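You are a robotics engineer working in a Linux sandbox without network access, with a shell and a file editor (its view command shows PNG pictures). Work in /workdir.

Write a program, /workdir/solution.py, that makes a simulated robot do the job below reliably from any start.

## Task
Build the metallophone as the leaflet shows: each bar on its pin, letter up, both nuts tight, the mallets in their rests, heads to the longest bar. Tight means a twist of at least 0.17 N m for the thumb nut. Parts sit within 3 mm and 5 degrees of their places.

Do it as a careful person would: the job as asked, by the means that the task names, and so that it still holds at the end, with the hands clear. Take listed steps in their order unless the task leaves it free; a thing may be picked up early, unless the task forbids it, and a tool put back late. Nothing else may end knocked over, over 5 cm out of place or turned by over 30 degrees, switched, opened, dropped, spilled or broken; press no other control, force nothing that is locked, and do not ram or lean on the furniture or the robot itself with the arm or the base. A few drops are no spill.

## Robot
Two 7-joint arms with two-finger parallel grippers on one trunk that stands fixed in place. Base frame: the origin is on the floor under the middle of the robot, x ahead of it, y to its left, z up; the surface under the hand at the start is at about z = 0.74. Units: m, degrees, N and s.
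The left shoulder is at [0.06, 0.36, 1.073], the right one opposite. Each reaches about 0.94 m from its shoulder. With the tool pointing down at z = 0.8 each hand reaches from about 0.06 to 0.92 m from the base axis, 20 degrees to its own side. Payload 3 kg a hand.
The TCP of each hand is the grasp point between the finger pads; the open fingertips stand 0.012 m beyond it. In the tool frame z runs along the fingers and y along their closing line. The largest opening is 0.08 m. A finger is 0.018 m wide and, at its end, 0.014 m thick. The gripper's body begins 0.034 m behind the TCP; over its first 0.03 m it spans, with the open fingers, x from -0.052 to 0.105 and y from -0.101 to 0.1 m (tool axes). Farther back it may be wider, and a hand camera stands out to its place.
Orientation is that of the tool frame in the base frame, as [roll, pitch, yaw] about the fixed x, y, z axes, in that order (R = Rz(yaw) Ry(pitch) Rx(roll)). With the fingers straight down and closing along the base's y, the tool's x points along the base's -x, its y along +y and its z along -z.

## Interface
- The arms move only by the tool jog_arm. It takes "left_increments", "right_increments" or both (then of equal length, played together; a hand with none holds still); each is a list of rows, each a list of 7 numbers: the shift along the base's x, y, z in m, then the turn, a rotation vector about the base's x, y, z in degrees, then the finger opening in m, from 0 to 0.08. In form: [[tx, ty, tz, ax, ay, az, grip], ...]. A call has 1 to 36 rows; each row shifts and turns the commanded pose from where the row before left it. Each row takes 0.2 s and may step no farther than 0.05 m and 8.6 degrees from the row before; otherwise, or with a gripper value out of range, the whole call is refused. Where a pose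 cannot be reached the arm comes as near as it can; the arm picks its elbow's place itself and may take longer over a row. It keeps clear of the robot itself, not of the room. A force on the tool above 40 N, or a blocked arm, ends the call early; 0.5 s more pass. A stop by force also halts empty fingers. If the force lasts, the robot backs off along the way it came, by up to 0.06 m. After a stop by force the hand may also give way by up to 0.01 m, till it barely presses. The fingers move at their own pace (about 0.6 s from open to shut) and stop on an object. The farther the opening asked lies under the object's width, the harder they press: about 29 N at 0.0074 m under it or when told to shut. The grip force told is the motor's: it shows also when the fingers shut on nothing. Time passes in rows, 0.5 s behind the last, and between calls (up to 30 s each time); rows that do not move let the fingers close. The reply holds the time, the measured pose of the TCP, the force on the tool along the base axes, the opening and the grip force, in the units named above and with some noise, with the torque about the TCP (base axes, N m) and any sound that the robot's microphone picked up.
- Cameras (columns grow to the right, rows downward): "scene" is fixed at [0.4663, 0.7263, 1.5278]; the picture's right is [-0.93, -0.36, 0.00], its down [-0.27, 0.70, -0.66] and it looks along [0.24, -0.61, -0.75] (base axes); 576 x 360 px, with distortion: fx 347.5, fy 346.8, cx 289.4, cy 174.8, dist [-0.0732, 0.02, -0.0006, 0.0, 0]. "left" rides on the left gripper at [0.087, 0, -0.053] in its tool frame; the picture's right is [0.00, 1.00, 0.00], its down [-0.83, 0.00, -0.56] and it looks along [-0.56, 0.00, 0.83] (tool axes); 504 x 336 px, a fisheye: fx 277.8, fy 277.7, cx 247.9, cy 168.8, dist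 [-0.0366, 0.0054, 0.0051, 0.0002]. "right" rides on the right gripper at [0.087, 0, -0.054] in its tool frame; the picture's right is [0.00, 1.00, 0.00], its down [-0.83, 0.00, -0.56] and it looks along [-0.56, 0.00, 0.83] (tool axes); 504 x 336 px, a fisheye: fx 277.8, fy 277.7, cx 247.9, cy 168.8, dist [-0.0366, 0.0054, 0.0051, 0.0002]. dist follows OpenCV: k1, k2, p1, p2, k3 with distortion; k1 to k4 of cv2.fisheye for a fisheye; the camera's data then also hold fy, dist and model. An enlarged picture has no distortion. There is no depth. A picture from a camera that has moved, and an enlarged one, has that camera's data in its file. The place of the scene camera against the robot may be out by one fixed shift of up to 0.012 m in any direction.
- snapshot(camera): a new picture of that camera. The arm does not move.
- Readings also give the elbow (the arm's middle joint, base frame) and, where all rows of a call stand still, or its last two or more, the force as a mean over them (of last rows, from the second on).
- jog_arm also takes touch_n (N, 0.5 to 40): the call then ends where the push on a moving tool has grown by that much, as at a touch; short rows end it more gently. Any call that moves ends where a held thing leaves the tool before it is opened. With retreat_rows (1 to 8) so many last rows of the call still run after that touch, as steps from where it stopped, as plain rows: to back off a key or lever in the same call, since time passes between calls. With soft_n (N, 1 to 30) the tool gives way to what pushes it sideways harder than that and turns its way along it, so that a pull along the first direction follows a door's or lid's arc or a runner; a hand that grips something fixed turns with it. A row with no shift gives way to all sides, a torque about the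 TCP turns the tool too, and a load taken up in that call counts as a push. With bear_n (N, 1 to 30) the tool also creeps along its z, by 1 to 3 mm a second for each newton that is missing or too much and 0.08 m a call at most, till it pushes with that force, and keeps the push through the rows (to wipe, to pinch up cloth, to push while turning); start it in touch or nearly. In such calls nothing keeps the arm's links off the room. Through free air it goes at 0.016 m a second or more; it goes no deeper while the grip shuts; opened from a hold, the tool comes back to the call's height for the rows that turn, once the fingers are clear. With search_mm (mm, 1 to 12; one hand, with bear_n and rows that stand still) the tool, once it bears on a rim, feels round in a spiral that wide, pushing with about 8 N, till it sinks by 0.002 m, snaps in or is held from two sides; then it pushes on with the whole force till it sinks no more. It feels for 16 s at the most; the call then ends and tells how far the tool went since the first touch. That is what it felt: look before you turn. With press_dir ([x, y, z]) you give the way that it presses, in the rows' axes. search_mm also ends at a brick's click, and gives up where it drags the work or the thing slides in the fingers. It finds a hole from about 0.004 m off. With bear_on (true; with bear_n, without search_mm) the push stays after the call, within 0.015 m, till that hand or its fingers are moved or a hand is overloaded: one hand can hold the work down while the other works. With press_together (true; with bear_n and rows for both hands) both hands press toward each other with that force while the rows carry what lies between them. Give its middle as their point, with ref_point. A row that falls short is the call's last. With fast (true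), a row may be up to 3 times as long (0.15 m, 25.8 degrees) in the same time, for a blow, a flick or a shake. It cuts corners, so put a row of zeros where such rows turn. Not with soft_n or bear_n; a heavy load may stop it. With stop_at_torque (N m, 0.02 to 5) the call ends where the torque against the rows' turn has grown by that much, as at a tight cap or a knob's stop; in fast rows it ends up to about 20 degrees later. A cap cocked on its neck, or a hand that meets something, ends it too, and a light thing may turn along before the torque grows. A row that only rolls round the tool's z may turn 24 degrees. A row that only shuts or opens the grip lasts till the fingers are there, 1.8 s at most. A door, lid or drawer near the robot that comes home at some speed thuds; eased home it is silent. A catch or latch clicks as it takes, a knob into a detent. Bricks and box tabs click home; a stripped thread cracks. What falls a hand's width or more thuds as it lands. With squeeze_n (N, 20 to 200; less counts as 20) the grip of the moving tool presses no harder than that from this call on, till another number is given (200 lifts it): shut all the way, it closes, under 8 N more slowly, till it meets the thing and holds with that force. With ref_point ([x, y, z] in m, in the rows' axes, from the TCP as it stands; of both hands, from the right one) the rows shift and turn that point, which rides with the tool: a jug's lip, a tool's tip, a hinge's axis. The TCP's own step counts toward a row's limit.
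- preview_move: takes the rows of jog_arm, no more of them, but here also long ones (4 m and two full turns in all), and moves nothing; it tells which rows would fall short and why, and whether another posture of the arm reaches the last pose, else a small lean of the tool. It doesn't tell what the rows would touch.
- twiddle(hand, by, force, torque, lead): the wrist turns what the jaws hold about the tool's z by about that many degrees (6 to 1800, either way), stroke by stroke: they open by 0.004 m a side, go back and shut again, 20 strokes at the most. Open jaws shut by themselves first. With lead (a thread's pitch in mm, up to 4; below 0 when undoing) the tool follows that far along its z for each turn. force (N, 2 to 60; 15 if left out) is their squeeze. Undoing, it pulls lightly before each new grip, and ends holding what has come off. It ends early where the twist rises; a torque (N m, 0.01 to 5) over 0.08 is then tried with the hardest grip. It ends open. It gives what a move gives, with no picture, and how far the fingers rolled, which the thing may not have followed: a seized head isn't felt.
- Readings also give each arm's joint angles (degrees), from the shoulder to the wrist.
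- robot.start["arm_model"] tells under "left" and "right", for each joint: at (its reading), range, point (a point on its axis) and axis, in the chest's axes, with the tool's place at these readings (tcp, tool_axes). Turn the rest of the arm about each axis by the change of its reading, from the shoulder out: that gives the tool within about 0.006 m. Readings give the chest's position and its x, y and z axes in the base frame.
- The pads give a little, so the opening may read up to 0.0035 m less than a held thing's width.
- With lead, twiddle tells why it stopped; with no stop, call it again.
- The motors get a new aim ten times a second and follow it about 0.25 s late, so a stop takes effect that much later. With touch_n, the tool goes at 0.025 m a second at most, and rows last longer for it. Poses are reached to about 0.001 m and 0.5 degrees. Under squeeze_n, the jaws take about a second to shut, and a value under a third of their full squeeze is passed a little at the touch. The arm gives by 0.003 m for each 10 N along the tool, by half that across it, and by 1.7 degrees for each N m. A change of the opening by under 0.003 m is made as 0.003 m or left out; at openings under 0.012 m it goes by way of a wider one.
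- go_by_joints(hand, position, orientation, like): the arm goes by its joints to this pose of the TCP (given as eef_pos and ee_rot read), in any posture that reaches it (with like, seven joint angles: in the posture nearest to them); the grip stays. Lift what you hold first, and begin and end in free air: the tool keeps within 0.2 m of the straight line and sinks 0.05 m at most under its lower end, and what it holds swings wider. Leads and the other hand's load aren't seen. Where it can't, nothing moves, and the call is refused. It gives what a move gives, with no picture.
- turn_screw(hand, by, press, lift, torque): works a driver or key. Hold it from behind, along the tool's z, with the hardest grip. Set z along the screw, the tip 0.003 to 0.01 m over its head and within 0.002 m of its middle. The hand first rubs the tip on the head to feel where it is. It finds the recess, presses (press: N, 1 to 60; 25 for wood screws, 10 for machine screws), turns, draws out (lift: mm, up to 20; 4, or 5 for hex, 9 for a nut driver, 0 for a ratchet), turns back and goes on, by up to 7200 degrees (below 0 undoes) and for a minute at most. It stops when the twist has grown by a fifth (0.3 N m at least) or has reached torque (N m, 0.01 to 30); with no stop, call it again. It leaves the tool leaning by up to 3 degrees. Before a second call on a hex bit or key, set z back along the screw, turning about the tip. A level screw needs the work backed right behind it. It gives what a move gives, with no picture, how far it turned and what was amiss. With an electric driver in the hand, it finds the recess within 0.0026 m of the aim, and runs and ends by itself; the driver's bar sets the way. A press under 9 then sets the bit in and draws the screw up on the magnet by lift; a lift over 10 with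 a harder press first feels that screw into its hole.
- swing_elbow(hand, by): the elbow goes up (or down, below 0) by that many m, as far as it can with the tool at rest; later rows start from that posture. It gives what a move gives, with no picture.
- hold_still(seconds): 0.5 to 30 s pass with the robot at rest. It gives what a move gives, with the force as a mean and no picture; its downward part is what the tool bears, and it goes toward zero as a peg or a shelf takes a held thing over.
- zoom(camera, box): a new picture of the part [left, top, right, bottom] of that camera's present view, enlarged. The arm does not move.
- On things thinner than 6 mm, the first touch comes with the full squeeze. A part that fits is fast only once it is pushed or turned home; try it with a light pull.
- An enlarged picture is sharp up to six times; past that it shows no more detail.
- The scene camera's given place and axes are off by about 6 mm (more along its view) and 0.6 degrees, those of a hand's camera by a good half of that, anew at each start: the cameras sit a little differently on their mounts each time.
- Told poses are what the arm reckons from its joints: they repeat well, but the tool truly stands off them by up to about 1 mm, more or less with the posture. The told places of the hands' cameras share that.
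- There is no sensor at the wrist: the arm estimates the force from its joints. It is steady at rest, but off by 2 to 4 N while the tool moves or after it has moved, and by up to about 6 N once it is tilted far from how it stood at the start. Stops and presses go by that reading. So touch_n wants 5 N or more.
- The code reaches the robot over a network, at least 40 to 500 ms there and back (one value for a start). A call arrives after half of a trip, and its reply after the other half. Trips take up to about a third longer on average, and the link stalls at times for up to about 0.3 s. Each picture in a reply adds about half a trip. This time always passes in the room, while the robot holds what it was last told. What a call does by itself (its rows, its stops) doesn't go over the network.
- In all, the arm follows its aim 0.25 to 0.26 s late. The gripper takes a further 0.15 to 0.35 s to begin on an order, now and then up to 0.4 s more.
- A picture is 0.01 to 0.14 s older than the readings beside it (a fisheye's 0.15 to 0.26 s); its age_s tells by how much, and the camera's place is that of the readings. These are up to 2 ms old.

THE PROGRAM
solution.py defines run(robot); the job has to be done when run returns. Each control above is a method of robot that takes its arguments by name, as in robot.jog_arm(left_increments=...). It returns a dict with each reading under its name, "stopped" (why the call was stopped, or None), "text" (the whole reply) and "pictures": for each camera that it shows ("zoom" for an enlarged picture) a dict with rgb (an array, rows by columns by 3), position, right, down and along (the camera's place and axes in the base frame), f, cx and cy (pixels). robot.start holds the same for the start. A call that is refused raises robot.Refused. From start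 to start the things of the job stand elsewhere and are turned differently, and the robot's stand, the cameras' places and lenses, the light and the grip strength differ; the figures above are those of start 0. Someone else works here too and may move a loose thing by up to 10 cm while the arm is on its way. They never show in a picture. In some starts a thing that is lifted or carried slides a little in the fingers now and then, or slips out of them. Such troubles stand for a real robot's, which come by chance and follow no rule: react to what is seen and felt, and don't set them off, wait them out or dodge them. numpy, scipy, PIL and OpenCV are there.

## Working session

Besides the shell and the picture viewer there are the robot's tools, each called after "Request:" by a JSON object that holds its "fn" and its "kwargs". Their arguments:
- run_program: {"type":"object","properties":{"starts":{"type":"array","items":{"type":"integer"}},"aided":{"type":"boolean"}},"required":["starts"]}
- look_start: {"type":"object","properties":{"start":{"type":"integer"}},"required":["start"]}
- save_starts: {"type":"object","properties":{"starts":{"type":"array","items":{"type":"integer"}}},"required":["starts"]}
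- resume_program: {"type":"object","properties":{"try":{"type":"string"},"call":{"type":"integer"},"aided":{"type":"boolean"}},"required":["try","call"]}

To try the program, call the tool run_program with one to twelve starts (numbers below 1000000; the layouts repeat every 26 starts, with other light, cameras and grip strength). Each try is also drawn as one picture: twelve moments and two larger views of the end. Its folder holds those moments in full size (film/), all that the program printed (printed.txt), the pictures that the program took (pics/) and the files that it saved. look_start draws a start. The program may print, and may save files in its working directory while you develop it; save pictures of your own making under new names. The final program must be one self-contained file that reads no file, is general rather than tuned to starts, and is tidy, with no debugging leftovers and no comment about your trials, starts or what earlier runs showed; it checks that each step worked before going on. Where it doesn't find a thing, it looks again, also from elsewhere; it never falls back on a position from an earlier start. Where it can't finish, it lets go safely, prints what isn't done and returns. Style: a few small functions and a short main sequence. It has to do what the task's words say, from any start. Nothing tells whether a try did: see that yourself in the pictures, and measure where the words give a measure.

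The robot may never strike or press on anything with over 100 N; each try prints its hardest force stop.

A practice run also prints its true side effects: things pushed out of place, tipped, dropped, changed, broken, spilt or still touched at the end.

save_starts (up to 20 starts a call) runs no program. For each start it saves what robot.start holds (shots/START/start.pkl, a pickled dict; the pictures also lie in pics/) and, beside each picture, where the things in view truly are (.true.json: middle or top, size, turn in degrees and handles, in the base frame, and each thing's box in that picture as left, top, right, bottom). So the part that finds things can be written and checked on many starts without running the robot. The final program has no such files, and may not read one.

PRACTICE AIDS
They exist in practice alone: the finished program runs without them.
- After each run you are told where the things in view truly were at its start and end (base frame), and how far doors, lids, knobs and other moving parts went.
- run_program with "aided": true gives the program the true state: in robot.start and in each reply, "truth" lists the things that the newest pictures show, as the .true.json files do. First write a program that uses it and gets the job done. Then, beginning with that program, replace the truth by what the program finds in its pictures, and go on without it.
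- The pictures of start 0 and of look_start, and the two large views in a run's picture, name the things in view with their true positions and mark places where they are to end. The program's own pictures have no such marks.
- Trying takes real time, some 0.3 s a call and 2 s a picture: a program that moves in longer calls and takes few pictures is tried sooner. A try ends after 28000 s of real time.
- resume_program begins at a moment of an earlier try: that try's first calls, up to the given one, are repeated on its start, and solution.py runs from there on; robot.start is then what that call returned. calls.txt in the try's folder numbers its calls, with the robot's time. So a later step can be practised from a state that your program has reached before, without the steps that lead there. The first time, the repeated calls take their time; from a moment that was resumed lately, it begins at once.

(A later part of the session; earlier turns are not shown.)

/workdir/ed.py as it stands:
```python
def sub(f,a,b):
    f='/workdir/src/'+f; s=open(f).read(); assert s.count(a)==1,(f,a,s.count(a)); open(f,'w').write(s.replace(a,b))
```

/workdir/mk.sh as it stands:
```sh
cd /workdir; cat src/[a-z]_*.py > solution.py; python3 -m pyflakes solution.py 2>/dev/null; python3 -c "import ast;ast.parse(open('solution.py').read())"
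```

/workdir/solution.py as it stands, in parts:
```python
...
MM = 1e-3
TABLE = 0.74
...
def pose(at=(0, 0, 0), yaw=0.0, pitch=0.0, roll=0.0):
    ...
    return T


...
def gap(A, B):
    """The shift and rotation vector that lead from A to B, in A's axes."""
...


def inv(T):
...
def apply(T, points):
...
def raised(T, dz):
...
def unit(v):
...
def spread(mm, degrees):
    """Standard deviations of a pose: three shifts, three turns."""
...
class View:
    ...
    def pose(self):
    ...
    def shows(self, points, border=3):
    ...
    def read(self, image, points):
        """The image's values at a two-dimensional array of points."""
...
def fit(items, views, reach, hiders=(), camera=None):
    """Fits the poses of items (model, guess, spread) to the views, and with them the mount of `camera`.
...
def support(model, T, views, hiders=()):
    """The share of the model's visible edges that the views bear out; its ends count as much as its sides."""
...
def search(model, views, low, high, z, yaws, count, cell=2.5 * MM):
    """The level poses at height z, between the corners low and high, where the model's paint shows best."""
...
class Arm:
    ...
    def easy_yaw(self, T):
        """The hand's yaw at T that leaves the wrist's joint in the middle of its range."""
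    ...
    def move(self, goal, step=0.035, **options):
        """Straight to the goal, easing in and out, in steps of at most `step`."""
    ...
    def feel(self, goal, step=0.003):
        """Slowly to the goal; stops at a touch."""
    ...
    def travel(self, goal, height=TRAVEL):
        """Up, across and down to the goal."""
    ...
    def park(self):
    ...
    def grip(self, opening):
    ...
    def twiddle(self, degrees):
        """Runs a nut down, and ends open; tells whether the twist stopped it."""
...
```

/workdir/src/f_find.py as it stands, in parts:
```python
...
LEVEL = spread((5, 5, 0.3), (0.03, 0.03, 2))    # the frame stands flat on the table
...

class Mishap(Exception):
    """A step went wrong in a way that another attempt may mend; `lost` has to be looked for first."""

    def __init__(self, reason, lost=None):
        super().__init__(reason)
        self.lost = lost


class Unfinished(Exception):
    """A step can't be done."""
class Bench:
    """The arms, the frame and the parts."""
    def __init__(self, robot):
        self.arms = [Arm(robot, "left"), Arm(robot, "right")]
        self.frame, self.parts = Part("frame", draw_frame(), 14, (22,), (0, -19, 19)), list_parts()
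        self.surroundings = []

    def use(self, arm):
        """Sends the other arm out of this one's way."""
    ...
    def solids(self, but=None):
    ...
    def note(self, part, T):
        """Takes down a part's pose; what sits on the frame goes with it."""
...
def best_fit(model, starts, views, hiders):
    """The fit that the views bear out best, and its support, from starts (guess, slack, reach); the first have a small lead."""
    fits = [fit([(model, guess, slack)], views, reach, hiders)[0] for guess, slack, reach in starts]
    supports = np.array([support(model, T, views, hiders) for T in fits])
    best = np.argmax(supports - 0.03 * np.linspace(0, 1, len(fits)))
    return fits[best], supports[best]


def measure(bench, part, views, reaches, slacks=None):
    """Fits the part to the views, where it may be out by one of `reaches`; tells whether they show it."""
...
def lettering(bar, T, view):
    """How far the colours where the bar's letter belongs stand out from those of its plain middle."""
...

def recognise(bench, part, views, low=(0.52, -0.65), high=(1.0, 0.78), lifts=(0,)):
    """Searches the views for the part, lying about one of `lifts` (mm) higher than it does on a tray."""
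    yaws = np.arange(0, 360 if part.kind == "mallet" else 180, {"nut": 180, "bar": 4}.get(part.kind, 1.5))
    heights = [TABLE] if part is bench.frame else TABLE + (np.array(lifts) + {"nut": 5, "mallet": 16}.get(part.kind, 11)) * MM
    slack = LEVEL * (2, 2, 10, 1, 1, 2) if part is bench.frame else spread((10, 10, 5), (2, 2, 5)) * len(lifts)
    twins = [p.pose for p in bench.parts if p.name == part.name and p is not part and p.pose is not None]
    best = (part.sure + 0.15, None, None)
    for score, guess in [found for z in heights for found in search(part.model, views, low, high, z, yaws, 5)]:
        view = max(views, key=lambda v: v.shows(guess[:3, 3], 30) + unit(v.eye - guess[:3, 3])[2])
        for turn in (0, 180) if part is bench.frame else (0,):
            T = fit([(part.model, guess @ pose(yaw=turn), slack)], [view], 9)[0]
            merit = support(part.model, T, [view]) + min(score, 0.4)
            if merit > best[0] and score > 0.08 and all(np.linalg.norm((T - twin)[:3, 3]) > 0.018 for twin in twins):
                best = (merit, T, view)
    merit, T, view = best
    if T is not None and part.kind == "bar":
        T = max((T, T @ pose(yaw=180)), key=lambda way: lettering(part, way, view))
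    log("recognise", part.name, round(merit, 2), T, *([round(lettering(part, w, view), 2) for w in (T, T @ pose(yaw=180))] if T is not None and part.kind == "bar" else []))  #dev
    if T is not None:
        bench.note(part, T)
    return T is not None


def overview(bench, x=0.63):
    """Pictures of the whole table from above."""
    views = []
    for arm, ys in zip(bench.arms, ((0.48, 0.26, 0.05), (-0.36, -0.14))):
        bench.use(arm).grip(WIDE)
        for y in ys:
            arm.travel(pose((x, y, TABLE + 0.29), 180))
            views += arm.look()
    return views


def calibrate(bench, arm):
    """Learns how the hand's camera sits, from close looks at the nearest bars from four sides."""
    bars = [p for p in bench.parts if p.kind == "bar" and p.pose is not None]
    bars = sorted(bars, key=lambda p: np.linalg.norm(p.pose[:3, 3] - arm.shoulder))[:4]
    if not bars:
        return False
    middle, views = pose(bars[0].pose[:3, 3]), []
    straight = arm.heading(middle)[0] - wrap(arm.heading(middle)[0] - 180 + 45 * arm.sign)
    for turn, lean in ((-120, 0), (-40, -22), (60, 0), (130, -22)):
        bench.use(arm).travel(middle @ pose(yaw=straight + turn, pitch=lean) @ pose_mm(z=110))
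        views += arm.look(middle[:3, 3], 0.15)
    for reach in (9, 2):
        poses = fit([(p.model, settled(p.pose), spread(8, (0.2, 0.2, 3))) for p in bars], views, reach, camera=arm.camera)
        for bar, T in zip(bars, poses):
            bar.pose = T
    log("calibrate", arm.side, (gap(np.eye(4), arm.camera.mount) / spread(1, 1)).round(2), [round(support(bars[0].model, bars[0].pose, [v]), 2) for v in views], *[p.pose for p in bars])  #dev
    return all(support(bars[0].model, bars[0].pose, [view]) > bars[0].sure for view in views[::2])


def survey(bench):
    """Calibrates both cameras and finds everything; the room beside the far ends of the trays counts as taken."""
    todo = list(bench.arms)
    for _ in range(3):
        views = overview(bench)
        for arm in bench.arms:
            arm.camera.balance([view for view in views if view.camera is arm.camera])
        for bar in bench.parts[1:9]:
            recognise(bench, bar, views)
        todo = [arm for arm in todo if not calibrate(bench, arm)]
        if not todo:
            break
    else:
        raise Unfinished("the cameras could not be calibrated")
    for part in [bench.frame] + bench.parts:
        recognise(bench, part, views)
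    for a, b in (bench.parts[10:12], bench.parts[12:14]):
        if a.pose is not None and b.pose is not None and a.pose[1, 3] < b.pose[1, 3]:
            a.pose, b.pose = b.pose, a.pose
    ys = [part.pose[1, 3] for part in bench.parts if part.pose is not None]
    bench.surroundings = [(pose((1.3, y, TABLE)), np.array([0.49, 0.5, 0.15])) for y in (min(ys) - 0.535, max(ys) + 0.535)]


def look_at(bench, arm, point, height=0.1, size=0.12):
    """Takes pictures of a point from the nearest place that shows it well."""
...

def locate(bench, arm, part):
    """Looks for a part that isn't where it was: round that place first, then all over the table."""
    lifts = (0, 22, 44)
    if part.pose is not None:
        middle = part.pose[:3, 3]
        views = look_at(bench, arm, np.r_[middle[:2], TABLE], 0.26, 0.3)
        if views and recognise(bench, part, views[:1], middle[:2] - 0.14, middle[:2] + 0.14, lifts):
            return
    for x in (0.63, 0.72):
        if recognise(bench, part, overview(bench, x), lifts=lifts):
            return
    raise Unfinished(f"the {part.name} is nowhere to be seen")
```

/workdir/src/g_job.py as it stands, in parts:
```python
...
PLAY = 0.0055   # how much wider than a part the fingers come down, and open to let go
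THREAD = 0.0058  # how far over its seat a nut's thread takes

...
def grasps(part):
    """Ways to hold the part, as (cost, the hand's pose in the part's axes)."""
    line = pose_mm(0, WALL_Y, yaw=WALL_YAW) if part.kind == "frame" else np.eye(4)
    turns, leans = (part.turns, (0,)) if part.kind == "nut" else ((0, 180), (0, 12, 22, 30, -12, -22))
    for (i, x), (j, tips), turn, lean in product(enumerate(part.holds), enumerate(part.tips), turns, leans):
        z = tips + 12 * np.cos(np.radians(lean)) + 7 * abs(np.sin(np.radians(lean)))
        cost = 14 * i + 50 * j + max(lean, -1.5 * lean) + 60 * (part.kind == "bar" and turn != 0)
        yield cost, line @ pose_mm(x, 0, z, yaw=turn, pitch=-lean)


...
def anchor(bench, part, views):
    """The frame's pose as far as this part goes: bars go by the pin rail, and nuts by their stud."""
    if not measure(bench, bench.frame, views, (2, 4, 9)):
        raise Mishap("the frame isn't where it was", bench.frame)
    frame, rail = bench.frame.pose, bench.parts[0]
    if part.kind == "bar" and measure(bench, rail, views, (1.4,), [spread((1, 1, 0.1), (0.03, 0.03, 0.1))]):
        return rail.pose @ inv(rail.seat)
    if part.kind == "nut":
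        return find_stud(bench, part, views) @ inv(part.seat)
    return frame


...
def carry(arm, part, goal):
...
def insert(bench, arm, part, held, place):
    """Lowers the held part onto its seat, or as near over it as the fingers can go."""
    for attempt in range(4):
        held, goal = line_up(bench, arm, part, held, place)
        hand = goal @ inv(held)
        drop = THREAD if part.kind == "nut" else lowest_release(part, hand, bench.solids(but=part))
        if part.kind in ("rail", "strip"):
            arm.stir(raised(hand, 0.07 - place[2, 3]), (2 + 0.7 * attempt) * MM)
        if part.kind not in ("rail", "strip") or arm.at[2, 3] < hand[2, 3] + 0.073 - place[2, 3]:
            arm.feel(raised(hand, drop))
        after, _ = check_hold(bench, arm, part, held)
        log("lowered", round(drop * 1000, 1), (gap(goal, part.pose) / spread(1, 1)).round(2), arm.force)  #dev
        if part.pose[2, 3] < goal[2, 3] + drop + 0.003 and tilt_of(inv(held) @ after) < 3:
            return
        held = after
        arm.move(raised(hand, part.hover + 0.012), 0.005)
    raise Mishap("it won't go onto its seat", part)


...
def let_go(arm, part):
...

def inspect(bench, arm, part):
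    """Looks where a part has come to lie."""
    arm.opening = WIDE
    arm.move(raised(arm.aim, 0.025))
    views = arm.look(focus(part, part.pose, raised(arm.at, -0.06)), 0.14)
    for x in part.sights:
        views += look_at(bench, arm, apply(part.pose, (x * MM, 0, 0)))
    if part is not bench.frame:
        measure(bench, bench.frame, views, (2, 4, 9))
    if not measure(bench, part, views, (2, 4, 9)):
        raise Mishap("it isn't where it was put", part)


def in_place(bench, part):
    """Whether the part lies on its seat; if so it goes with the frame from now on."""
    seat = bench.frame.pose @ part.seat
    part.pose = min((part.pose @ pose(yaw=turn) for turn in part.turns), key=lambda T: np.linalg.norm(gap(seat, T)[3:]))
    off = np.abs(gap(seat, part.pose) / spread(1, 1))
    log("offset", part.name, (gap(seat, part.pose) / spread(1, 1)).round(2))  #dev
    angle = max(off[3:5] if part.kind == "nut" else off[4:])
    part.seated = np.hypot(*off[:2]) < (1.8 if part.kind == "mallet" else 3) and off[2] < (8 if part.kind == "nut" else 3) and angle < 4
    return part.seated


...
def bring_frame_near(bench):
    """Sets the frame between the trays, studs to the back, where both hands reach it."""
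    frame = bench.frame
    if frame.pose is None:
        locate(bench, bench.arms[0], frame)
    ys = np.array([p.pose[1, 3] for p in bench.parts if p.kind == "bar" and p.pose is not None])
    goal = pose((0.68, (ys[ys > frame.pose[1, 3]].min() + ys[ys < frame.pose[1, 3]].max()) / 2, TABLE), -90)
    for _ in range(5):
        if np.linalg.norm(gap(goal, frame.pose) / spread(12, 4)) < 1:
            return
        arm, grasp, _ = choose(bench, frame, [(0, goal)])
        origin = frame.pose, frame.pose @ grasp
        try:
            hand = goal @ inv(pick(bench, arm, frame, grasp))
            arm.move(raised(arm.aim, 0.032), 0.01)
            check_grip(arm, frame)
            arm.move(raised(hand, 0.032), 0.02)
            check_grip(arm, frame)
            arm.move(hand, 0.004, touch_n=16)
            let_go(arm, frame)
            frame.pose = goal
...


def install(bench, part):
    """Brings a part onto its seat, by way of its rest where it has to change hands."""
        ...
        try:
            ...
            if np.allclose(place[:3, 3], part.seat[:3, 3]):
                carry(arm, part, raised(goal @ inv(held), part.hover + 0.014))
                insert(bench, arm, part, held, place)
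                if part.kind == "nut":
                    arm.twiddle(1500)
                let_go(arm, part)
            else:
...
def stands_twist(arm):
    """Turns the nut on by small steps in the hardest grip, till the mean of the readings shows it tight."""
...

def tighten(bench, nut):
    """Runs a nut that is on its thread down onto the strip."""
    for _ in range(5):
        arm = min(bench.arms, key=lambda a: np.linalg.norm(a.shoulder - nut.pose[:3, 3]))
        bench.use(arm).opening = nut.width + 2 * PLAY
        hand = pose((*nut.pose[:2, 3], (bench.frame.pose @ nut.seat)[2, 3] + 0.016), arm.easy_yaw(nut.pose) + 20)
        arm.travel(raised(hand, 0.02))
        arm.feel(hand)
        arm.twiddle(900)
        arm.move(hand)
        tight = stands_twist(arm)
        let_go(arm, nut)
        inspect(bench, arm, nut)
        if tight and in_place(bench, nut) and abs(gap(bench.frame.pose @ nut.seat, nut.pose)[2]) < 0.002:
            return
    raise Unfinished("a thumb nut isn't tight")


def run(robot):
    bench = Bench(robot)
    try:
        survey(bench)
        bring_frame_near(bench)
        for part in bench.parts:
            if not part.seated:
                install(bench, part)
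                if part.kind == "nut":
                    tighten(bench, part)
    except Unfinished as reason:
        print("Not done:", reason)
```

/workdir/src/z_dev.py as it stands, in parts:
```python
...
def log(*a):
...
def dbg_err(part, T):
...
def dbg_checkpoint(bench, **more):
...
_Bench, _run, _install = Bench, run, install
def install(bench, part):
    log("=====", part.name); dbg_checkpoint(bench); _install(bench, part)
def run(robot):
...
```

View /workdir/tmp/m.png

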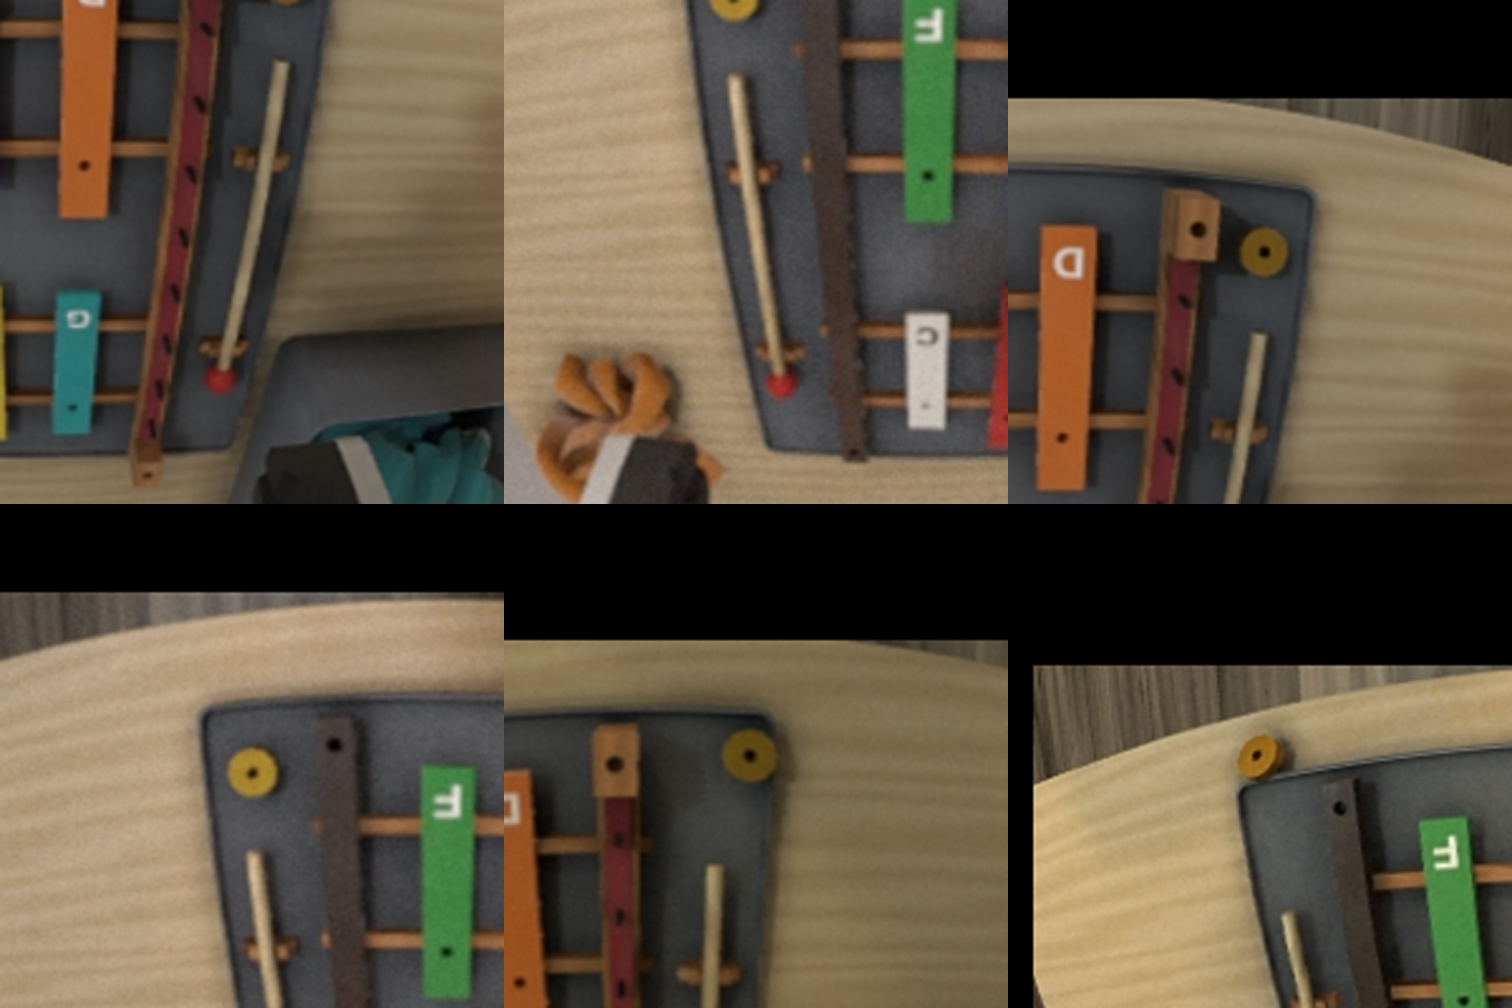

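```bash
cd /workdir && cat > tmp/e.py <<'EOF'
from ed import sub
import re
def cut(f,start,end,new):
    f='/workdir/src/'+f; s=open(f).read(); i=s.index(start); j=s.index(end,i) if end else len(s); open(f,'w').write(s[:i]+new+s[j:])
cut('f_find.py','def recognise(','def overview(','''def candidates(bench, part, views, low=(0.5, -0.65), high=(1.0, 0.78), lifts=(0,)):
    """Where the part may lie in the views, about one of `lifts` (mm) higher than on a tray: (merit, pose), the best first."""
    yaws = np.arange(0, 360 if part.kind == "mallet" else 180, {"nut": 180, "bar": 4}.get(part.kind, 1.5))
    heights = [TABLE] if part is bench.frame else TABLE + (np.array(lifts) + {"nut": 5, "mallet": 16}.get(part.kind, 11)) * MM
    slack = LEVEL * (2, 2, 10, 1, 1, 2) if part is bench.frame else spread((10, 10, 5), (2, 2, 5)) * len(lifts)
    twins = [p.pose for p in bench.parts if p.name == part.name and p is not part and p.pose is not None]
    found = []
    for score, guess in [hit for z in heights for hit in search(part.model, views, low, high, z, yaws, 8) if hit[0] > 0.08]:
        view = max(views, key=lambda v: v.shows(guess[:3, 3], 30) + unit(v.eye - guess[:3, 3])[2])
        for turn in (0, 180) if part is bench.frame else (0,):
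            T = fit([(part.model, guess @ pose(yaw=turn), slack)], [view], 9)[0]
            merit = support(part.model, T, [view]) + min(score, 0.4)
            if part.kind == "bar":
                T = max((T, T @ pose(yaw=180)), key=lambda way: lettering(part, way, view))
            if all(np.linalg.norm((T - twin)[:3, 3]) > 0.018 for twin in twins):
                found.append((merit, T))
    return sorted(found, key=lambda hit: -hit[0])


def recognise(bench, part, views, **where):
    """Searches the views for the part; tells whether they show it."""
    merit, T = (candidates(bench, part, views, **where) + [(0, None)])[0]
    log("recognise", part.name, round(merit, 2), T, dbg_err(part, T) if merit else "")  #dev
    if merit > part.sure + 0.15:
        bench.note(part, T)
    return merit > part.sure + 0.15


''')
cut('f_find.py','def locate(',None,'''def look_round(bench, arm, part, T):
    """Searches for the part round T, from above; tells whether it is there."""
    views = look_at(bench, arm, np.r_[T[:2, 3], TABLE], 0.26, 0.3)
    return bool(views) and recognise(bench, part, views[:1], low=T[:2, 3] - 0.14, high=T[:2, 3] + 0.14, lifts=LIFTS)


def locate(bench, arm, part):
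    """Looks for a part that isn't where it was: round that place first, then all over the table."""
    if part.pose is not None and look_round(bench, arm, part, part.pose):
        return
    for x in (0.63, 0.72, 0.55):
        if any(look_round(bench, arm, part, T) for _, T in candidates(bench, part, overview(bench, x), lifts=LIFTS)[:3]):
            return
    raise Unfinished(f"the {part.name} is nowhere to be seen")


def see_frame(bench, views):
    """Whether the views show the frame where it was; its edges are faint, so what sits on it counts too."""
    return (measure(bench, bench.frame, views, (2, 4, 9))
            or any(support(p.model, p.pose, views, bench.solids(but=p)) > p.sure for p in bench.parts if p.seated))


def inspect(bench, arm, part):
    """Looks closely where a part has come to lie."""
    for _ in range(4):
        views = [view for x in (0, *part.sights) for view in look_at(bench, arm, apply(part.pose, (x * MM, 0, 0)))]
        if views and part is not bench.frame:
            see_frame(bench, views)
        if views and measure(bench, part, views, (2, 4, 9)):
            return
        locate(bench, arm, part)
    raise Unfinished(f"the {part.name} can't be made out")
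''')
sub('f_find.py','''

class Mishap(''','''LIFTS = (0, 22, 44)                             # mm; a lost part may lie on a tray, on the frame or on the bars


class Mishap(''')
sub('f_find.py','supports - 0.03 * np','supports - 0.06 * np')
cut('g_job.py','def inspect(','def in_place(','')
sub('g_job.py','''    if not measure(bench, bench.frame, views, (2, 4, 9)):
        raise''','''    if not see_frame(bench, views):
        raise''')
sub('g_job.py','cost = 14 * i + 50 * j','cost = 14 * i + x ** 2 / 60 + 50 * j')
sub('g_job.py','''    part.seated = np.hypot(*off[:2]) < (1.8 if part.kind == "mallet" else 3) and off[2] < (8 if part.kind == "nut" else 3) and angle < 4
''','''    aside, above = {"mallet": (1.8, 3), "nut": (5, 8)}.get(part.kind, (4, 3))    # pins and studs leave less play than that
    part.seated = np.hypot(*off[:2]) < aside and off[2] < above and angle < 4
''')
sub('g_job.py','''                carry(arm, part, raised(goal @ inv(held), part.hover + 0.014))
''','''                carry(arm, part, raised(goal @ inv(held), part.hover + (0.04 if part.kind in LONG else 0.014)))
''')
sub('g_job.py','''        if part.kind in ("rail", "strip"):
''','''        if part.kind in LONG:
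''')
sub('g_job.py','''        if part.kind not in ("rail", "strip") or''','''        if part.kind not in LONG or''')
sub('g_job.py','''THREAD = ''','''LONG = ("rail", "strip")    # these go over both studs
THREAD = ''')
sub('g_job.py','''                    arm.twiddle(1500)
''','''                    arm.twiddle(900)
''')
cut('g_job.py','def tighten(',None,'''def tighten(bench, nut):
    """Runs a nut that is on its thread down onto the strip."""
    for _ in range(5):
        arm = min(bench.arms, key=lambda a: np.linalg.norm(a.shoulder - nut.pose[:3, 3]))
        bench.use(arm).opening = nut.width + 2 * PLAY
        hand = pose((*nut.pose[:2, 3], (bench.frame.pose @ nut.seat)[2, 3] + 0.018), arm.easy_yaw(nut.pose) + 20)
        arm.travel(raised(hand, 0.02))
        arm.feel(hand)
        if not arm.twiddle(1080):
            arm.move(raised(hand, -0.002))
            arm.twiddle(900)
        arm.move(raised(hand, -0.002))
        tight = stands_twist(arm)
        let_go(arm, nut)
        inspect(bench, arm, nut)
        if not in_place(bench, nut):
            install(bench, nut)
        elif tight and gap(bench.frame.pose @ nut.seat, nut.pose)[2] < 0.002:
            return
    raise Unfinished("a thumb nut isn't tight")


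def fit_all(bench, parts):
    """Installs the parts in their order, and looks them over again, as one may have upset another."""
    for _ in range(3):
        for part in parts:
            if not part.seated:
                install(bench, part)
        for part in parts[:-1]:
            inspect(bench, bench.arms[0], part)
            in_place(bench, part)
        if all(part.seated for part in parts):
            return
    raise Unfinished("parts keep coming out of place")


def clear_hands(bench):
    for arm in bench.arms:
        if arm.opening == 0:
            arm.feel(raised(arm.aim, TABLE + 0.012 - arm.aim[2, 3]))
            arm.grip(arm.width + PLAY)
            arm.move(raised(arm.aim, 0.035), 0.01)
        arm.park()


def run(robot):
    bench = Bench(robot)
    try:
        survey(bench)
        bring_frame_near(bench)
        install(bench, bench.rail)
        fit_all(bench, bench.bars)
        install(bench, bench.strip)
        for nut in bench.nuts:
            install(bench, nut)
            tighten(bench, nut)
        fit_all(bench, bench.mallets)
        print("The metallophone is built.")
    except (Unfinished, robot.Refused) as reason:
        print(f"Not done: {reason}. Not in place:", ", ".join(part.name for part in bench.parts if not part.seated) or "nothing")
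    clear_hands(bench)
''')
sub('f_find.py','''        self.surroundings = []
''','''        self.rail, self.bars, self.strip = self.parts[0], self.parts[1:9], self.parts[9]
        self.nuts, self.mallets, self.surroundings = self.parts[10:12], self.parts[12:], []
''')
sub('f_find.py','for bar in bench.parts[1:9]:','for bar in bench.bars:')
sub('f_find.py','for a, b in (bench.parts[10:12], bench.parts[12:14]):','for a, b in (bench.nuts, bench.mallets):')
sub('f_find.py','''[p for p in bench.parts if p.kind == "bar" and p.pose is not None]''','''[p for p in bench.bars if p.pose is not None]''')
sub('g_job.py','''for p in bench.parts if p.kind == "bar" and p.pose is not None])''','''for p in bench.bars if p.pose is not None])''')
sub('g_job.py','frame, rail = bench.frame.pose, bench.parts[0]','frame, rail = bench.frame.pose, bench.rail')
sub('z_dev.py','''    log("=====", part.name); dbg_checkpoint(bench); _install(bench, part)''','''    if part.seated and "RESUME" in globals(): return
    log("=====", part.name); dbg_checkpoint(bench); _install(bench, part)
_tighten = tighten
def tighten(bench, nut):
    if "RESUME" in globals() and any(p.seated for p in bench.parts[bench.parts.index(nut) + 1:]): return
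    _tighten(bench, nut)
_fit_all = fit_all
def fit_all(bench, parts):
    if "RESUME" in globals() and all(p.seated for p in parts): return
    _fit_all(bench, parts)''')
EOF
python3 - < tmp/e.py; sh mk.sh; grep -c . solution.py
```

```text
1049
```

Request:
{"fn": "run_program", "kwargs": {"starts": [0,5,13,17], "aided": true}}

```text
start 0: the program ran to its end; ended at 1862 s after 909 calls; force stops 0; side effects: none; picture: runs/025_start0/film.png
truly, at the start (base frame, m): metallophone frame middle [0.755, 0.057, 0.784], turned 177.0 degrees; pin rail middle [0.765, 0.438, 0.77], turned 0.0 degrees; keeper strip middle [0.748, -0.272, 0.759], turned 1.0 degrees; red tone bar middle [0.838, -0.159, 0.757], turned -89.0 degrees; orange tone bar middle [0.673, 0.385, 0.757], turned -90.0 degrees; yellow tone bar middle [0.858, 0.327, 0.757], turned -90.0 degrees; green tone bar middle [0.654, -0.222, 0.757], turned -89.0 degrees; teal tone bar middle [0.858, 0.385, 0.757], turned -90.0 degrees; blue tone bar middle [0.653, -0.164, 0.757], turned -89.0 degrees; purple tone bar middle [0.673, 0.327, 0.757], turned -90.0 degrees; white tone bar middle [0.839, -0.217, 0.757], turned -89.0 degrees; mallet middle [0.765, 0.483, 0.758], turned 180.0 degrees; mallet middle [0.749, -0.318, 0.758], turned -179.0 degrees; thumb nut middle [0.608, 0.481, 0.751], turned 180.0 degrees; thumb nut middle [0.755, -0.22, 0.751], turned -146.0 degrees; keeper tray middle [0.747, -0.237, 0.749], turned -89.0 degrees
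truly, at the end (base frame, m): metallophone frame middle [0.682, 0.082, 0.784], turned -90.0 degrees; pin rail middle [0.754, 0.081, 0.79], turned -90.0 degrees; keeper strip middle [0.754, 0.081, 0.812], turned 90.0 degrees; red tone bar middle [0.712, 0.214, 0.791], turned -90.0 degrees; orange tone bar middle [0.715, 0.176, 0.791], turned -90.0 degrees; yellow tone bar middle [0.717, 0.138, 0.791], turned -90.0 degrees; green tone bar middle [0.719, 0.1, 0.791], turned -91.0 degrees; teal tone bar middle [0.721, 0.063, 0.791], turned -90.0 degrees; blue tone bar middle [0.723, 0.025, 0.791], turned -91.0 degrees; purple tone bar middle [0.724, -0.013, 0.791], turned -90.0 degrees; white tone bar middle [0.726, -0.051, 0.791], turned -90.0 degrees; mallet middle [0.765, 0.483, 0.758], turned 180.0 degrees; mallet middle [0.749, -0.318, 0.758], turned -179.0 degrees; thumb nut middle [0.608, 0.481, 0.751], turned 180.0 degrees; thumb nut middle [0.755, -0.22, 0.751], turned -146.0 degrees; pin rail tray middle [0.765, 0.403, 0.749], turned -90.0 degrees
Not done: the keeper strip isn't in its place. Not in place: keeper strip, thumb nut, thumb nut, mallet, mallet

start 5: the program ran to its end; ended at 1245 s after 716 calls; force stops 0; side effects: none; picture: runs/025_start5/film.png
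truly, at the start (base frame, m): metallophone frame middle [0.807, 0.088, 0.784], turned -88.0 degrees; pin rail middle [0.765, 0.438, 0.77], turned 0.0 degrees; keeper strip middle [0.765, -0.278, 0.759], turned 0.0 degrees; red tone bar middle [0.858, -0.167, 0.757], turned -90.0 degrees; orange tone bar middle [0.673, 0.385, 0.757], turned -90.0 degrees; yellow tone bar middle [0.857, 0.327, 0.757], turned -90.0 degrees; green tone bar middle [0.672, -0.225, 0.757], turned -90.0 degrees; teal tone bar middle [0.858, 0.385, 0.757], turned -90.0 degrees; blue tone bar middle [0.672, -0.167, 0.757], turned -90.0 degrees; purple tone bar middle [0.673, 0.327, 0.757], turned -90.0 degrees; white tone bar middle [0.858, -0.225, 0.757], turned -90.0 degrees; mallet middle [0.765, 0.484, 0.758], turned -180.0 degrees; mallet middle [0.765, -0.324, 0.758], turned 180.0 degrees; thumb nut middle [0.595, 0.499, 0.752], turned -57.0 degrees; thumb nut middle [0.562, -0.33, 0.749], turned 12.0 degrees; keeper tray middle [0.765, -0.243, 0.749], turned -90.0 degrees
truly, at the end (base frame, m): metallophone frame middle [0.679, 0.079, 0.784], turned -90.0 degrees; pin rail middle [0.751, 0.079, 0.79], turned -90.0 degrees; keeper strip middle [0.751, 0.078, 0.812], turned 90.0 degrees; red tone bar middle [0.711, 0.212, 0.791], turned -90.0 degrees; orange tone bar middle [0.713, 0.173, 0.791], turned -91.0 degrees; yellow tone bar middle [0.715, 0.136, 0.791], turned -90.0 degrees; green tone bar middle [0.716, 0.098, 0.791], turned -90.0 degrees; teal tone bar middle [0.718, 0.06, 0.791], turned -90.0 degrees; blue tone bar middle [0.718, 0.022, 0.791], turned -91.0 degrees; purple tone bar middle [0.721, -0.016, 0.791], turned -90.0 degrees; white tone bar middle [0.722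, -0.054, 0.791], turned -90.0 degrees; mallet middle [0.765, 0.483, 0.758], turned -180.0 degrees; mallet middle [0.765, -0.324, 0.758], turned 180.0 degrees; thumb nut middle [0.751, 0.249, 0.823], turned -95.0 degrees; thumb nut middle [0.562, -0.329, 0.749], turned 14.0 degrees; pin rail tray middle [0.766, 0.402, 0.749], turned -90.0 degrees
Not done: a thumb nut isn't tight. Not in place: thumb nut, mallet, mallet

start 13: the program ran to its end; ended at 1946 s after 1293 calls; force stops 0; side effects: none; picture: runs/025_start13/film.png
truly, at the start (base frame, m): metallophone frame middle [0.753, -0.022, 0.784], turned -87.0 degrees; pin rail middle [0.851, 0.326, 0.77], turned -1.0 degrees; keeper strip middle [0.771, -0.38, 0.759], turned -1.0 degrees; red tone bar middle [0.865, -0.271, 0.757], turned -91.0 degrees; orange tone bar middle [0.673, 0.285, 0.757], turned -90.0 degrees; yellow tone bar middle [0.858, 0.227, 0.757], turned -90.0 degrees; green tone bar middle [0.679, -0.326, 0.757], turned -91.0 degrees; teal tone bar middle [0.858, 0.285, 0.757], turned -90.0 degrees; blue tone bar middle [0.68, -0.268, 0.757], turned -91.0 degrees; purple tone bar middle [0.673, 0.227, 0.757], turned -90.0 degrees; white tone bar middle [0.864, -0.329, 0.757], turned -91.0 degrees; mallet middle [0.765, 0.384, 0.758], turned 180.0 degrees; mallet middle [0.77, -0.426, 0.758], turned 179.0 degrees; thumb nut middle [0.605, 0.339, 0.751], turned 98.0 degrees; thumb nut middle [0.613, -0.421, 0.751], turned 179.0 degrees; keeper tray middle [0.771, -0.345, 0.749], turned -91.0 degrees
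truly, at the end (base frame, m): metallophone frame middle [0.681, -0.021, 0.784], turned -90.0 degrees; pin rail middle [0.753, -0.021, 0.79], turned 90.0 degrees; keeper strip middle [0.771, -0.38, 0.759], turned -1.0 degrees; red tone bar middle [0.712, 0.111, 0.791], turned -90.0 degrees; orange tone bar middle [0.715, 0.074, 0.791], turned -91.0 degrees; yellow tone bar middle [0.715, 0.036, 0.791], turned -90.0 degrees; green tone bar middle [0.718, -0.002, 0.791], turned -90.0 degrees; teal tone bar middle [0.72, -0.041, 0.791], turned -91.0 degrees; blue tone bar middle [0.721, -0.079, 0.791], turned -90.0 degrees; purple tone bar middle [0.622, -0.035, 0.779], turned -84.0 degrees; white tone bar middle [0.864, -0.329, 0.757], turned -91.0 degrees; mallet middle [0.765, 0.384, 0.758], turned 180.0 degrees; mallet middle [0.77, -0.426, 0.758], turned 179.0 degrees; thumb nut middle [0.606, 0.338, 0.751], turned 98.0 degrees; thumb nut middle [0.613, -0.421, 0.751], turned 179.0 degrees
Not done: the purple bar isn't in its place. Not in place: purple bar, white bar, keeper strip, thumb nut, thumb nut, mallet, mallet

start 17: the program ran to its end; ended at 1714 s after 820 calls; force stops 0; side effects: none; picture: runs/025_start17/film.png
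truly, at the start (base frame, m): metallophone frame middle [0.771, 0.22, 0.784], turned 3.0 degrees; pin rail middle [0.765, 0.538, 0.77], turned 0.0 degrees; keeper strip middle [0.773, -0.178, 0.759], turned 0.0 degrees; red tone bar middle [0.867, -0.067, 0.757], turned -90.0 degrees; orange tone bar middle [0.672, 0.485, 0.757], turned -90.0 degrees; yellow tone bar middle [0.857, 0.427, 0.757], turned -90.0 degrees; green tone bar middle [0.681, -0.124, 0.757], turned -90.0 degrees; teal tone bar middle [0.857, 0.485, 0.757], turned -90.0 degrees; blue tone bar middle [0.681, -0.066, 0.757], turned -90.0 degrees; purple tone bar middle [0.672, 0.427, 0.757], turned -90.0 degrees; white tone bar middle [0.866, -0.125, 0.757], turned -90.0 degrees; mallet middle [0.765, 0.584, 0.758], turned 180.0 degrees; mallet middle [0.773, -0.223, 0.758], turned 180.0 degrees; thumb nut middle [0.608, 0.581, 0.751], turned -180.0 degrees; thumb nut middle [0.616, -0.22, 0.751], turned 180.0 degrees; keeper tray middle [0.774, -0.143, 0.749], turned -90.0 degrees
truly, at the end (base frame, m): metallophone frame middle [0.68, 0.181, 0.784], turned -90.0 degrees; pin rail middle [0.752, 0.181, 0.79], turned -90.0 degrees; keeper strip middle [0.751, 0.181, 0.812], turned 90.0 degrees; red tone bar middle [0.71, 0.314, 0.791], turned -90.0 degrees; orange tone bar middle [0.713, 0.277, 0.791], turned -89.0 degrees; yellow tone bar middle [0.715, 0.238, 0.791], turned -90.0 degrees; green tone bar middle [0.717, 0.2, 0.791], turned -90.0 degrees; teal tone bar middle [0.719, 0.162, 0.791], turned -90.0 degrees; blue tone bar middle [0.721, 0.124, 0.791], turned -91.0 degrees; purple tone bar middle [0.723, 0.087, 0.791], turned -90.0 degrees; white tone bar middle [0.724, 0.048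, 0.791], turned -90.0 degrees; mallet middle [0.615, 0.181, 0.768], turned -90.0 degrees; mallet middle [0.585, 0.18, 0.768], turned -90.0 degrees; thumb nut middle [0.751, 0.351, 0.823], turned 152.0 degrees; thumb nut middle [0.753, 0.011, 0.823], turned 141.0 degrees; pin rail tray middle [0.765, 0.503, 0.749], turned -90.0 degrees
The metallophone is built.
```

```bash
cd /workdir; cat > summ.sh <<'EOF'
# usage: sh summ.sh RUN  -> the notable lines of each log
for d in /workdir/runs/$1_*; do echo "## $(basename $d) $(tail -1 $d/log.txt | cut -c1-60) | $(tail -1 $d/printed.txt | cut -c1-100)"; grep -E "MISHAP|left the tool|sound|thud|crack|click|above 40|blocked arm|fell short|falls short" $d/log.txt | cut -c1-150 | head -${2:-12}; done
EOF
sh summ.sh 025; grep -n "===== keeper" runs/025_start0/log.txt; awk '/===== keeper/{f=1} f' runs/025_start0/log.txt | cut -c1-170 | head -70
```

```text
## 025_start0 909 t1862 END real 1085 | Not done: the keeper strip isn't in its place. Not in place: keeper strip, thumb nut, thumb nut, mal
## 025_start13 1293 t1946 END real 1348 | Not done: the purple bar isn't in its place. Not in place: purple bar, white bar, keeper strip, thum
381 t668 MISHAP teal bar it won't go onto its seat
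499 t821 MISHAP teal bar it won't go onto its seat
618 t976 MISHAP teal bar it won't go onto its seat
802 t1243 MISHAP purple bar it won't go onto its seat
921 t1398 MISHAP purple bar it won't go onto its seat
1040 t1555 MISHAP purple bar it won't go onto its seat
1159 t1710 MISHAP purple bar it won't go onto its seat
1180 t1749 MISHAP purple bar the fingers met something
1197 t1779 MISHAP purple bar the fingers met something
1213 t1802 MISHAP purple bar the fingers met something
1280 t1920 MISHAP purple bar it isn't where it was
1288 t1931 MISHAP purple bar it isn't where it was
## 025_start17 820 t1714 END real 1034 | The metallophone is built.
274 t528 STOP jog_arm stopped in row 5 (left hand): the held thing left the tool; the commanded pose is now the measured one
274 t528 MISHAP teal bar it isn't in the fingers
767 t1627 MISHAP mallet it won't go onto its seat
## 025_start5 716 t1245 END real 823 | Not done: a thumb nut isn't tight. Not in place: thumb nut, mallet, mallet
302 t506 MISHAP blue bar the fingers met something
318 t519 MISHAP blue bar the fingers met something
333 t532 MISHAP blue bar the fingers met something
380 t599 MISHAP purple bar the fingers met something
274:422 t846 ===== keeper strip
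422 t846 ===== keeper strip
422 t846 CHECKPOINT 422
422 t846 choose keeper strip 88 right [0.0 0.0 14.2|0.0 22.0 180.0] [751.1 83.4 808.4|0.0 0.1 90.8]
433 t867   fit#129 keeper strip 0.84 [747.7 -271.4 753.4|-1.2 -0.1 1.6] d (1.1 0.3 1.9 0.6 0.4 0.1) err (-0.3 0.7 -0.6) tilt 0
438 t874   fit#130 keeper strip 0.81 [747.5 -271.0 753.5|-0.2 -0.1 1.6] d (-0.1 0.3 0.2 1 0 0) err (-0.5 1 -0.5) tilt 0
441 t882 gripped 0.0171 [5.1 0.3 -13.6|-0.3 22.0 179.8] (0.3 -0.3 0.4 -0.1 0.1 0.1) (0 1.1 -1.1)
446 t890   fit#131 keeper strip 0.71 [750.1 83.7 875.7|0.1 -0.3 90.4] d (-0 1.2 0.3 -0.1 -0.2 0.1) err (-1.9 -0.3 -0.3) tilt 0
446 t890 held [5.0 -1.2 -13.4|-0.1 21.8 -179.9]
446 t890   fit#132 frame 0.5 [679.2 82.3 741.3|-0.0 -0.1 -89.6] d (0.1 0.1 -0.1 0 -0 -0.4) err (-0.8 -0.7 1.8) tilt 0
446 t890 align 1.53 (0.81 1.11 67.42 0.06 -0.39 -0.05)
449 t894   fit#133 keeper strip 0.84 [751.3 83.0 836.1|-0.2 0.5 90.1] d (0.1 0.2 -0.7 -0 0.4 -0.3) err (-1.7 0.1 -0.9) tilt 0
449 t894 held [5.1 -1.4 -14.0|-0.2 22.1 179.8]
449 t894   fit#134 frame 0.4 [678.2 82.8 741.4|-0.0 -0.1 -89.7] d (-0.5 -0.9 0.1 -0 -0 -0.1) err (-1.7 -0.2 1.9) tilt 0
449 t894 align 1.6 (-0.2 -1.08 27.7 -0.16 0.46 -0.17)
453 t899   fit#135 keeper strip 0.89 [750.0 83.1 836.5|0.0 0.1 90.1] d (0 0.2 -0.3 -0 0.1 0) err (-2 0.1 -0.5) tilt 0
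453 t899 held [5.2 -1.6 -14.3|-0.2 22.2 179.8]
453 t899   fit#136 frame 0.45 [678.7 82.3 741.4|-0.0 -0.1 -89.5] d (0.4 0.4 0 -0 -0 0.2) err (-1.3 -0.6 1.9) tilt 0
453 t899 align 1.73 (0.01 0.63 28.12 -0 0.01 -0.37)
457 t904   fit#137 keeper strip 0.83 [751.1 82.9 836.4|0.0 0.0 90.6] d (0 -0.2 0.4 0 -0.1 -0) err (-1.9 -0.1 -0.6) tilt 0
457 t904 held [5.0 -1.4 -13.9|-0.2 22.1 179.8]
457 t904   fit#138 frame 0.44 [678.4 82.9 741.5|-0.0 -0.1 -89.6] d (-0.5 -0.3 0 -0 -0 -0.1) err (-1.6 -0.1 2) tilt 0
457 t904 align 1.53 (-0.56 -0.66 27.9 0.02 -0.04 0.26)
461 t909   fit#139 keeper strip 0.9 [750.1 83.6 836.6|0.0 0.1 90.6] d (0 0.2 -0.2 -0 0.1 0) err (-1.9 0.6 -0.4) tilt 0
461 t909 held [5.1 -1.6 -14.0|-0.2 22.2 179.9]
461 t909   fit#140 frame 0.45 [678.4 82.7 741.5|-0.0 -0.1 -89.6] d (0.2 -0 0 -0 0 0) err (-1.6 -0.3 2) tilt 0
461 t909 align 1.01 (0.25 0.29 28.1 -0.01 0.01 0.23)
468 t945   fit#141 keeper strip 0.96 [750.6 83.8 808.5|0.1 0.1 90.2] d (0 -0.1 0.1 0 0.1 -0) err (-2.4 -0.2 -0.5) tilt 0
468 t945 held [5.0 -1.5 -13.9|-0.2 22.3 179.8]
468 t945 lowered 0.0 (0.51 -0.28 0.02 0.1 -0 -0.18) (0.4 0.5 -1.7)
481 t969   fit#142 frame 0.43 [677.8 82.0 741.4|-0.0 -0.1 -89.8] d (0.7 -0.5 -0.1 0 -0 -0.2) err (-2.2 -0.9 1.9) tilt 0
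481 t969   fit#143 keeper strip 0.63 [749.9 83.9 812.2|-1.3 -1.6 90.4] d (0.6 0.5 3.7 -1.3 -1.7 -0.1) err (-3.3 -0.3 5.2) tilt 0
481 t969 offset keeper strip (-1.49 0.02 3.86 1.29 1.67 0.12)
481 t969 choose keeper strip 0 left [0.0 0.0 6.0|0.0 0.0 180.0] [749.8 82.4 808.4|-0.0 -0.1 -89.8]
490 t986   fit#144 keeper strip 0.58 [753.5 83.4 808.1|1.2 0.9 -89.4] d (0.6 3.5 -4.2 -0.1 -0.7 0.2) err (0.4 -0.7 1.1) tilt 0
494 t992   fit#145 keeper strip 0.62 [753.5 83.4 808.0|1.2 0.8 -89.5] d (0 0 -0.1 0 -0 -0) err (0.4 -0.7 1) tilt 0
497 t1000 gripped 0.0175 [0.1 -0.1 -6.3|1.2 0.8 179.7] (-0.1 0.1 0.3 -0 -0 0.3) (0.6 1.4 -0.3)
502 t1005   fit#146 keeper strip 0.91 [750.4 82.2 875.5|-0.1 -0.0 -89.8] d (0 0.7 -0.8 -0.1 -0 -0.2) err (0.4 0.2 0.5) tilt 0
502 t1005 held [0.1 -0.7 -7.1|-0.1 -0.0 179.8]
502 t1005   fit#147 frame 0.59 [681.1 81.0 741.5|-0.0 -0.1 -89.4] d (1.1 3.2 0.1 -0 -0 0.4) err (0.1 -2 2) tilt 0
502 t1005 align 3.91 (-0.31 -2.74 67.03 -0.08 0.03 -0.39)
505 t1008   fit#148 keeper strip 0.93 [753.5 82.2 836.8|-0.1 0.1 -89.1] d (0 -0 0.2 0 -0 0.1) err (0.5 0.2 -0.2) tilt 0
505 t1008 held [0.1 -0.6 -6.9|-0.1 -0.0 180.0]
505 t1008   fit#149 frame 0.57 [681.0 81.6 741.6|-0.0 -0.1 -89.3] d (-0.6 -0 0.1 -0 -0 0) err (0 -1.4 2.1) tilt 0
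505 t1008 align 1.15 (0.35 0.48 28.3 -0.08 0.13 0.21)
509 t1014   fit#150 keeper strip 0.92 [753.5 82.1 836.8|-0.2 0.1 -89.1] d (-0 0.1 -0.1 -0 0 0) err (0.5 0.1 -0.2) tilt 0
509 t1014 held [0.1 -0.7 -7.0|-0.1 -0.0 -180.0]
509 t1014   fit#151 frame 0.59 [681.1 81.7 741.6|-0.0 -0.1 -89.3] d (-0.1 0.1 0 -0 -0 0) err (0.1 -1.3 2.1) tilt 0
509 t1014 align 1.21 (0.52 0.36 28.21 -0.19 0.13 0.25)
513 t1019   fit#152 keeper strip 0.91 [753.3 82.6 836.2|-0.0 -0.3 -89.4] d (-0 0.2 0.1 -0 -0 0.1) err (0.3 -0.4 0.2) tilt 0
513 t1019 held [0.1 -0.9 -6.9|-0.1 -0.1 -179.9]
513 t1019   fit#153 frame 0.61 [681.2 81.3 741.6|-0.0 -0.1 -89.3] d (0.4 0.1 0 -0 -0 -0) err (0.2 -1.7 2.1) tilt 0
513 t1019 align 0.41 (-0.33 0.05 27.57 -0.02 -0.19 -0.05)
520 t1054   fit#154 keeper strip 0.93 [752.8 82.5 809.1|0.3 0.0 -89.2] d (-0 0.1 0.5 -0 -0 0.1) err (0.8 0.5 1.1) tilt 0
520 t1054 held [0.1 -1.0 -6.4|-0.1 -0.1 -179.7]
520 t1054 lowered 0.0 (-0.3 -0.42 0.48 0.27 0.07 0.09) (-0.4 -0.2 -0.4)
532 t1071   fit#155 frame 0.49 [681.6 80.6 741.7|-0.0 -0.1 -89.6] d (0.7 0.3 0.1 -0 0 -0.3) err (1.6 -2.4 2.2) tilt 0
532 t1071   fit#156 keeper strip 0.62 [753.2 80.4 805.1|-0.8 -0.1 -89.5] d (1.8 -0.1 -3.5 -0.7 -0 -0.2) err (1.3 -2.6 -1.9) tilt 0
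532 t1071 offset keeper strip (0.8 -0.4 -3.62 -0.73 -0 0.08)
532 t1071 choose keeper strip 0 left [0.0 0.0 6.0|0.0 0.0 180.0] [753.6 81.2 808.7|-0.0 -0.1 -89.6]
541 t1087   fit#157 keeper strip 0.53 [753.1 83.3 809.4|0.7 0.8 -89.4] d (-2.9 -0.1 4.3 1.5 0.8 0.1) err (1.1 0.3 2.4) tilt 0
545 t1093   fit#158 keeper strip 0.6 [753.4 83.7 808.5|3.0 1.2 -89.3] d (-0.4 0.3 -0.9 2.3 0.5 0.1) err (1.1 0.6 1.5) tilt 0
548 t1101 gripped 0.0175 [0.4 0.3 -6.1|3.1 1.1 179.7] (-0.4 -0.3 0.1 0.1 -0.1 0.3) (-1.4 -0.5 0.4)
553 t1105   fit#159 keeper strip 0.92 [754.6 81.0 875.6|-0.3 -0.2 -89.6] d (0 1 -1.2 -0.2 -0.3 -0.1) err (0.6 1 0.6) tilt 0
553 t1105 held [0.4 -1.0 -7.3|-0.2 -0.3 179.9]
553 t1105   fit#160 frame 0.65 [681.6 81.3 741.8|-0.0 -0.1 -89.3] d (-0.7 0 0 -0 -0 0.3) err (0.6 -1.6 2.3) tilt 0
553 t1105 align 2.24 (1.36 0.92 66.85 -0.23 -0.11 -0.3)
556 t1109   fit#161 keeper strip 0.91 [753.9 82.2 836.4|-0.2 -0.2 -89.5] d (0 -0.1 0 0 0 0.1) err (0.9 1.2 0.4) tilt 0
556 t1109 held [0.4 -0.9 -7.3|-0.1 -0.3 -180.0]
556 t1109   fit#162 frame 0.61 [681.6 81.6 741.7|-0.0 -0.1 -89.3] d (-0.3 -0 -0 -0 -0 -0) err (0.6 -1.4 2.2) tilt 0
556 t1109 align 0.82 (0.35 0.28 27.69 -0.22 -0.09 -0.16)
```

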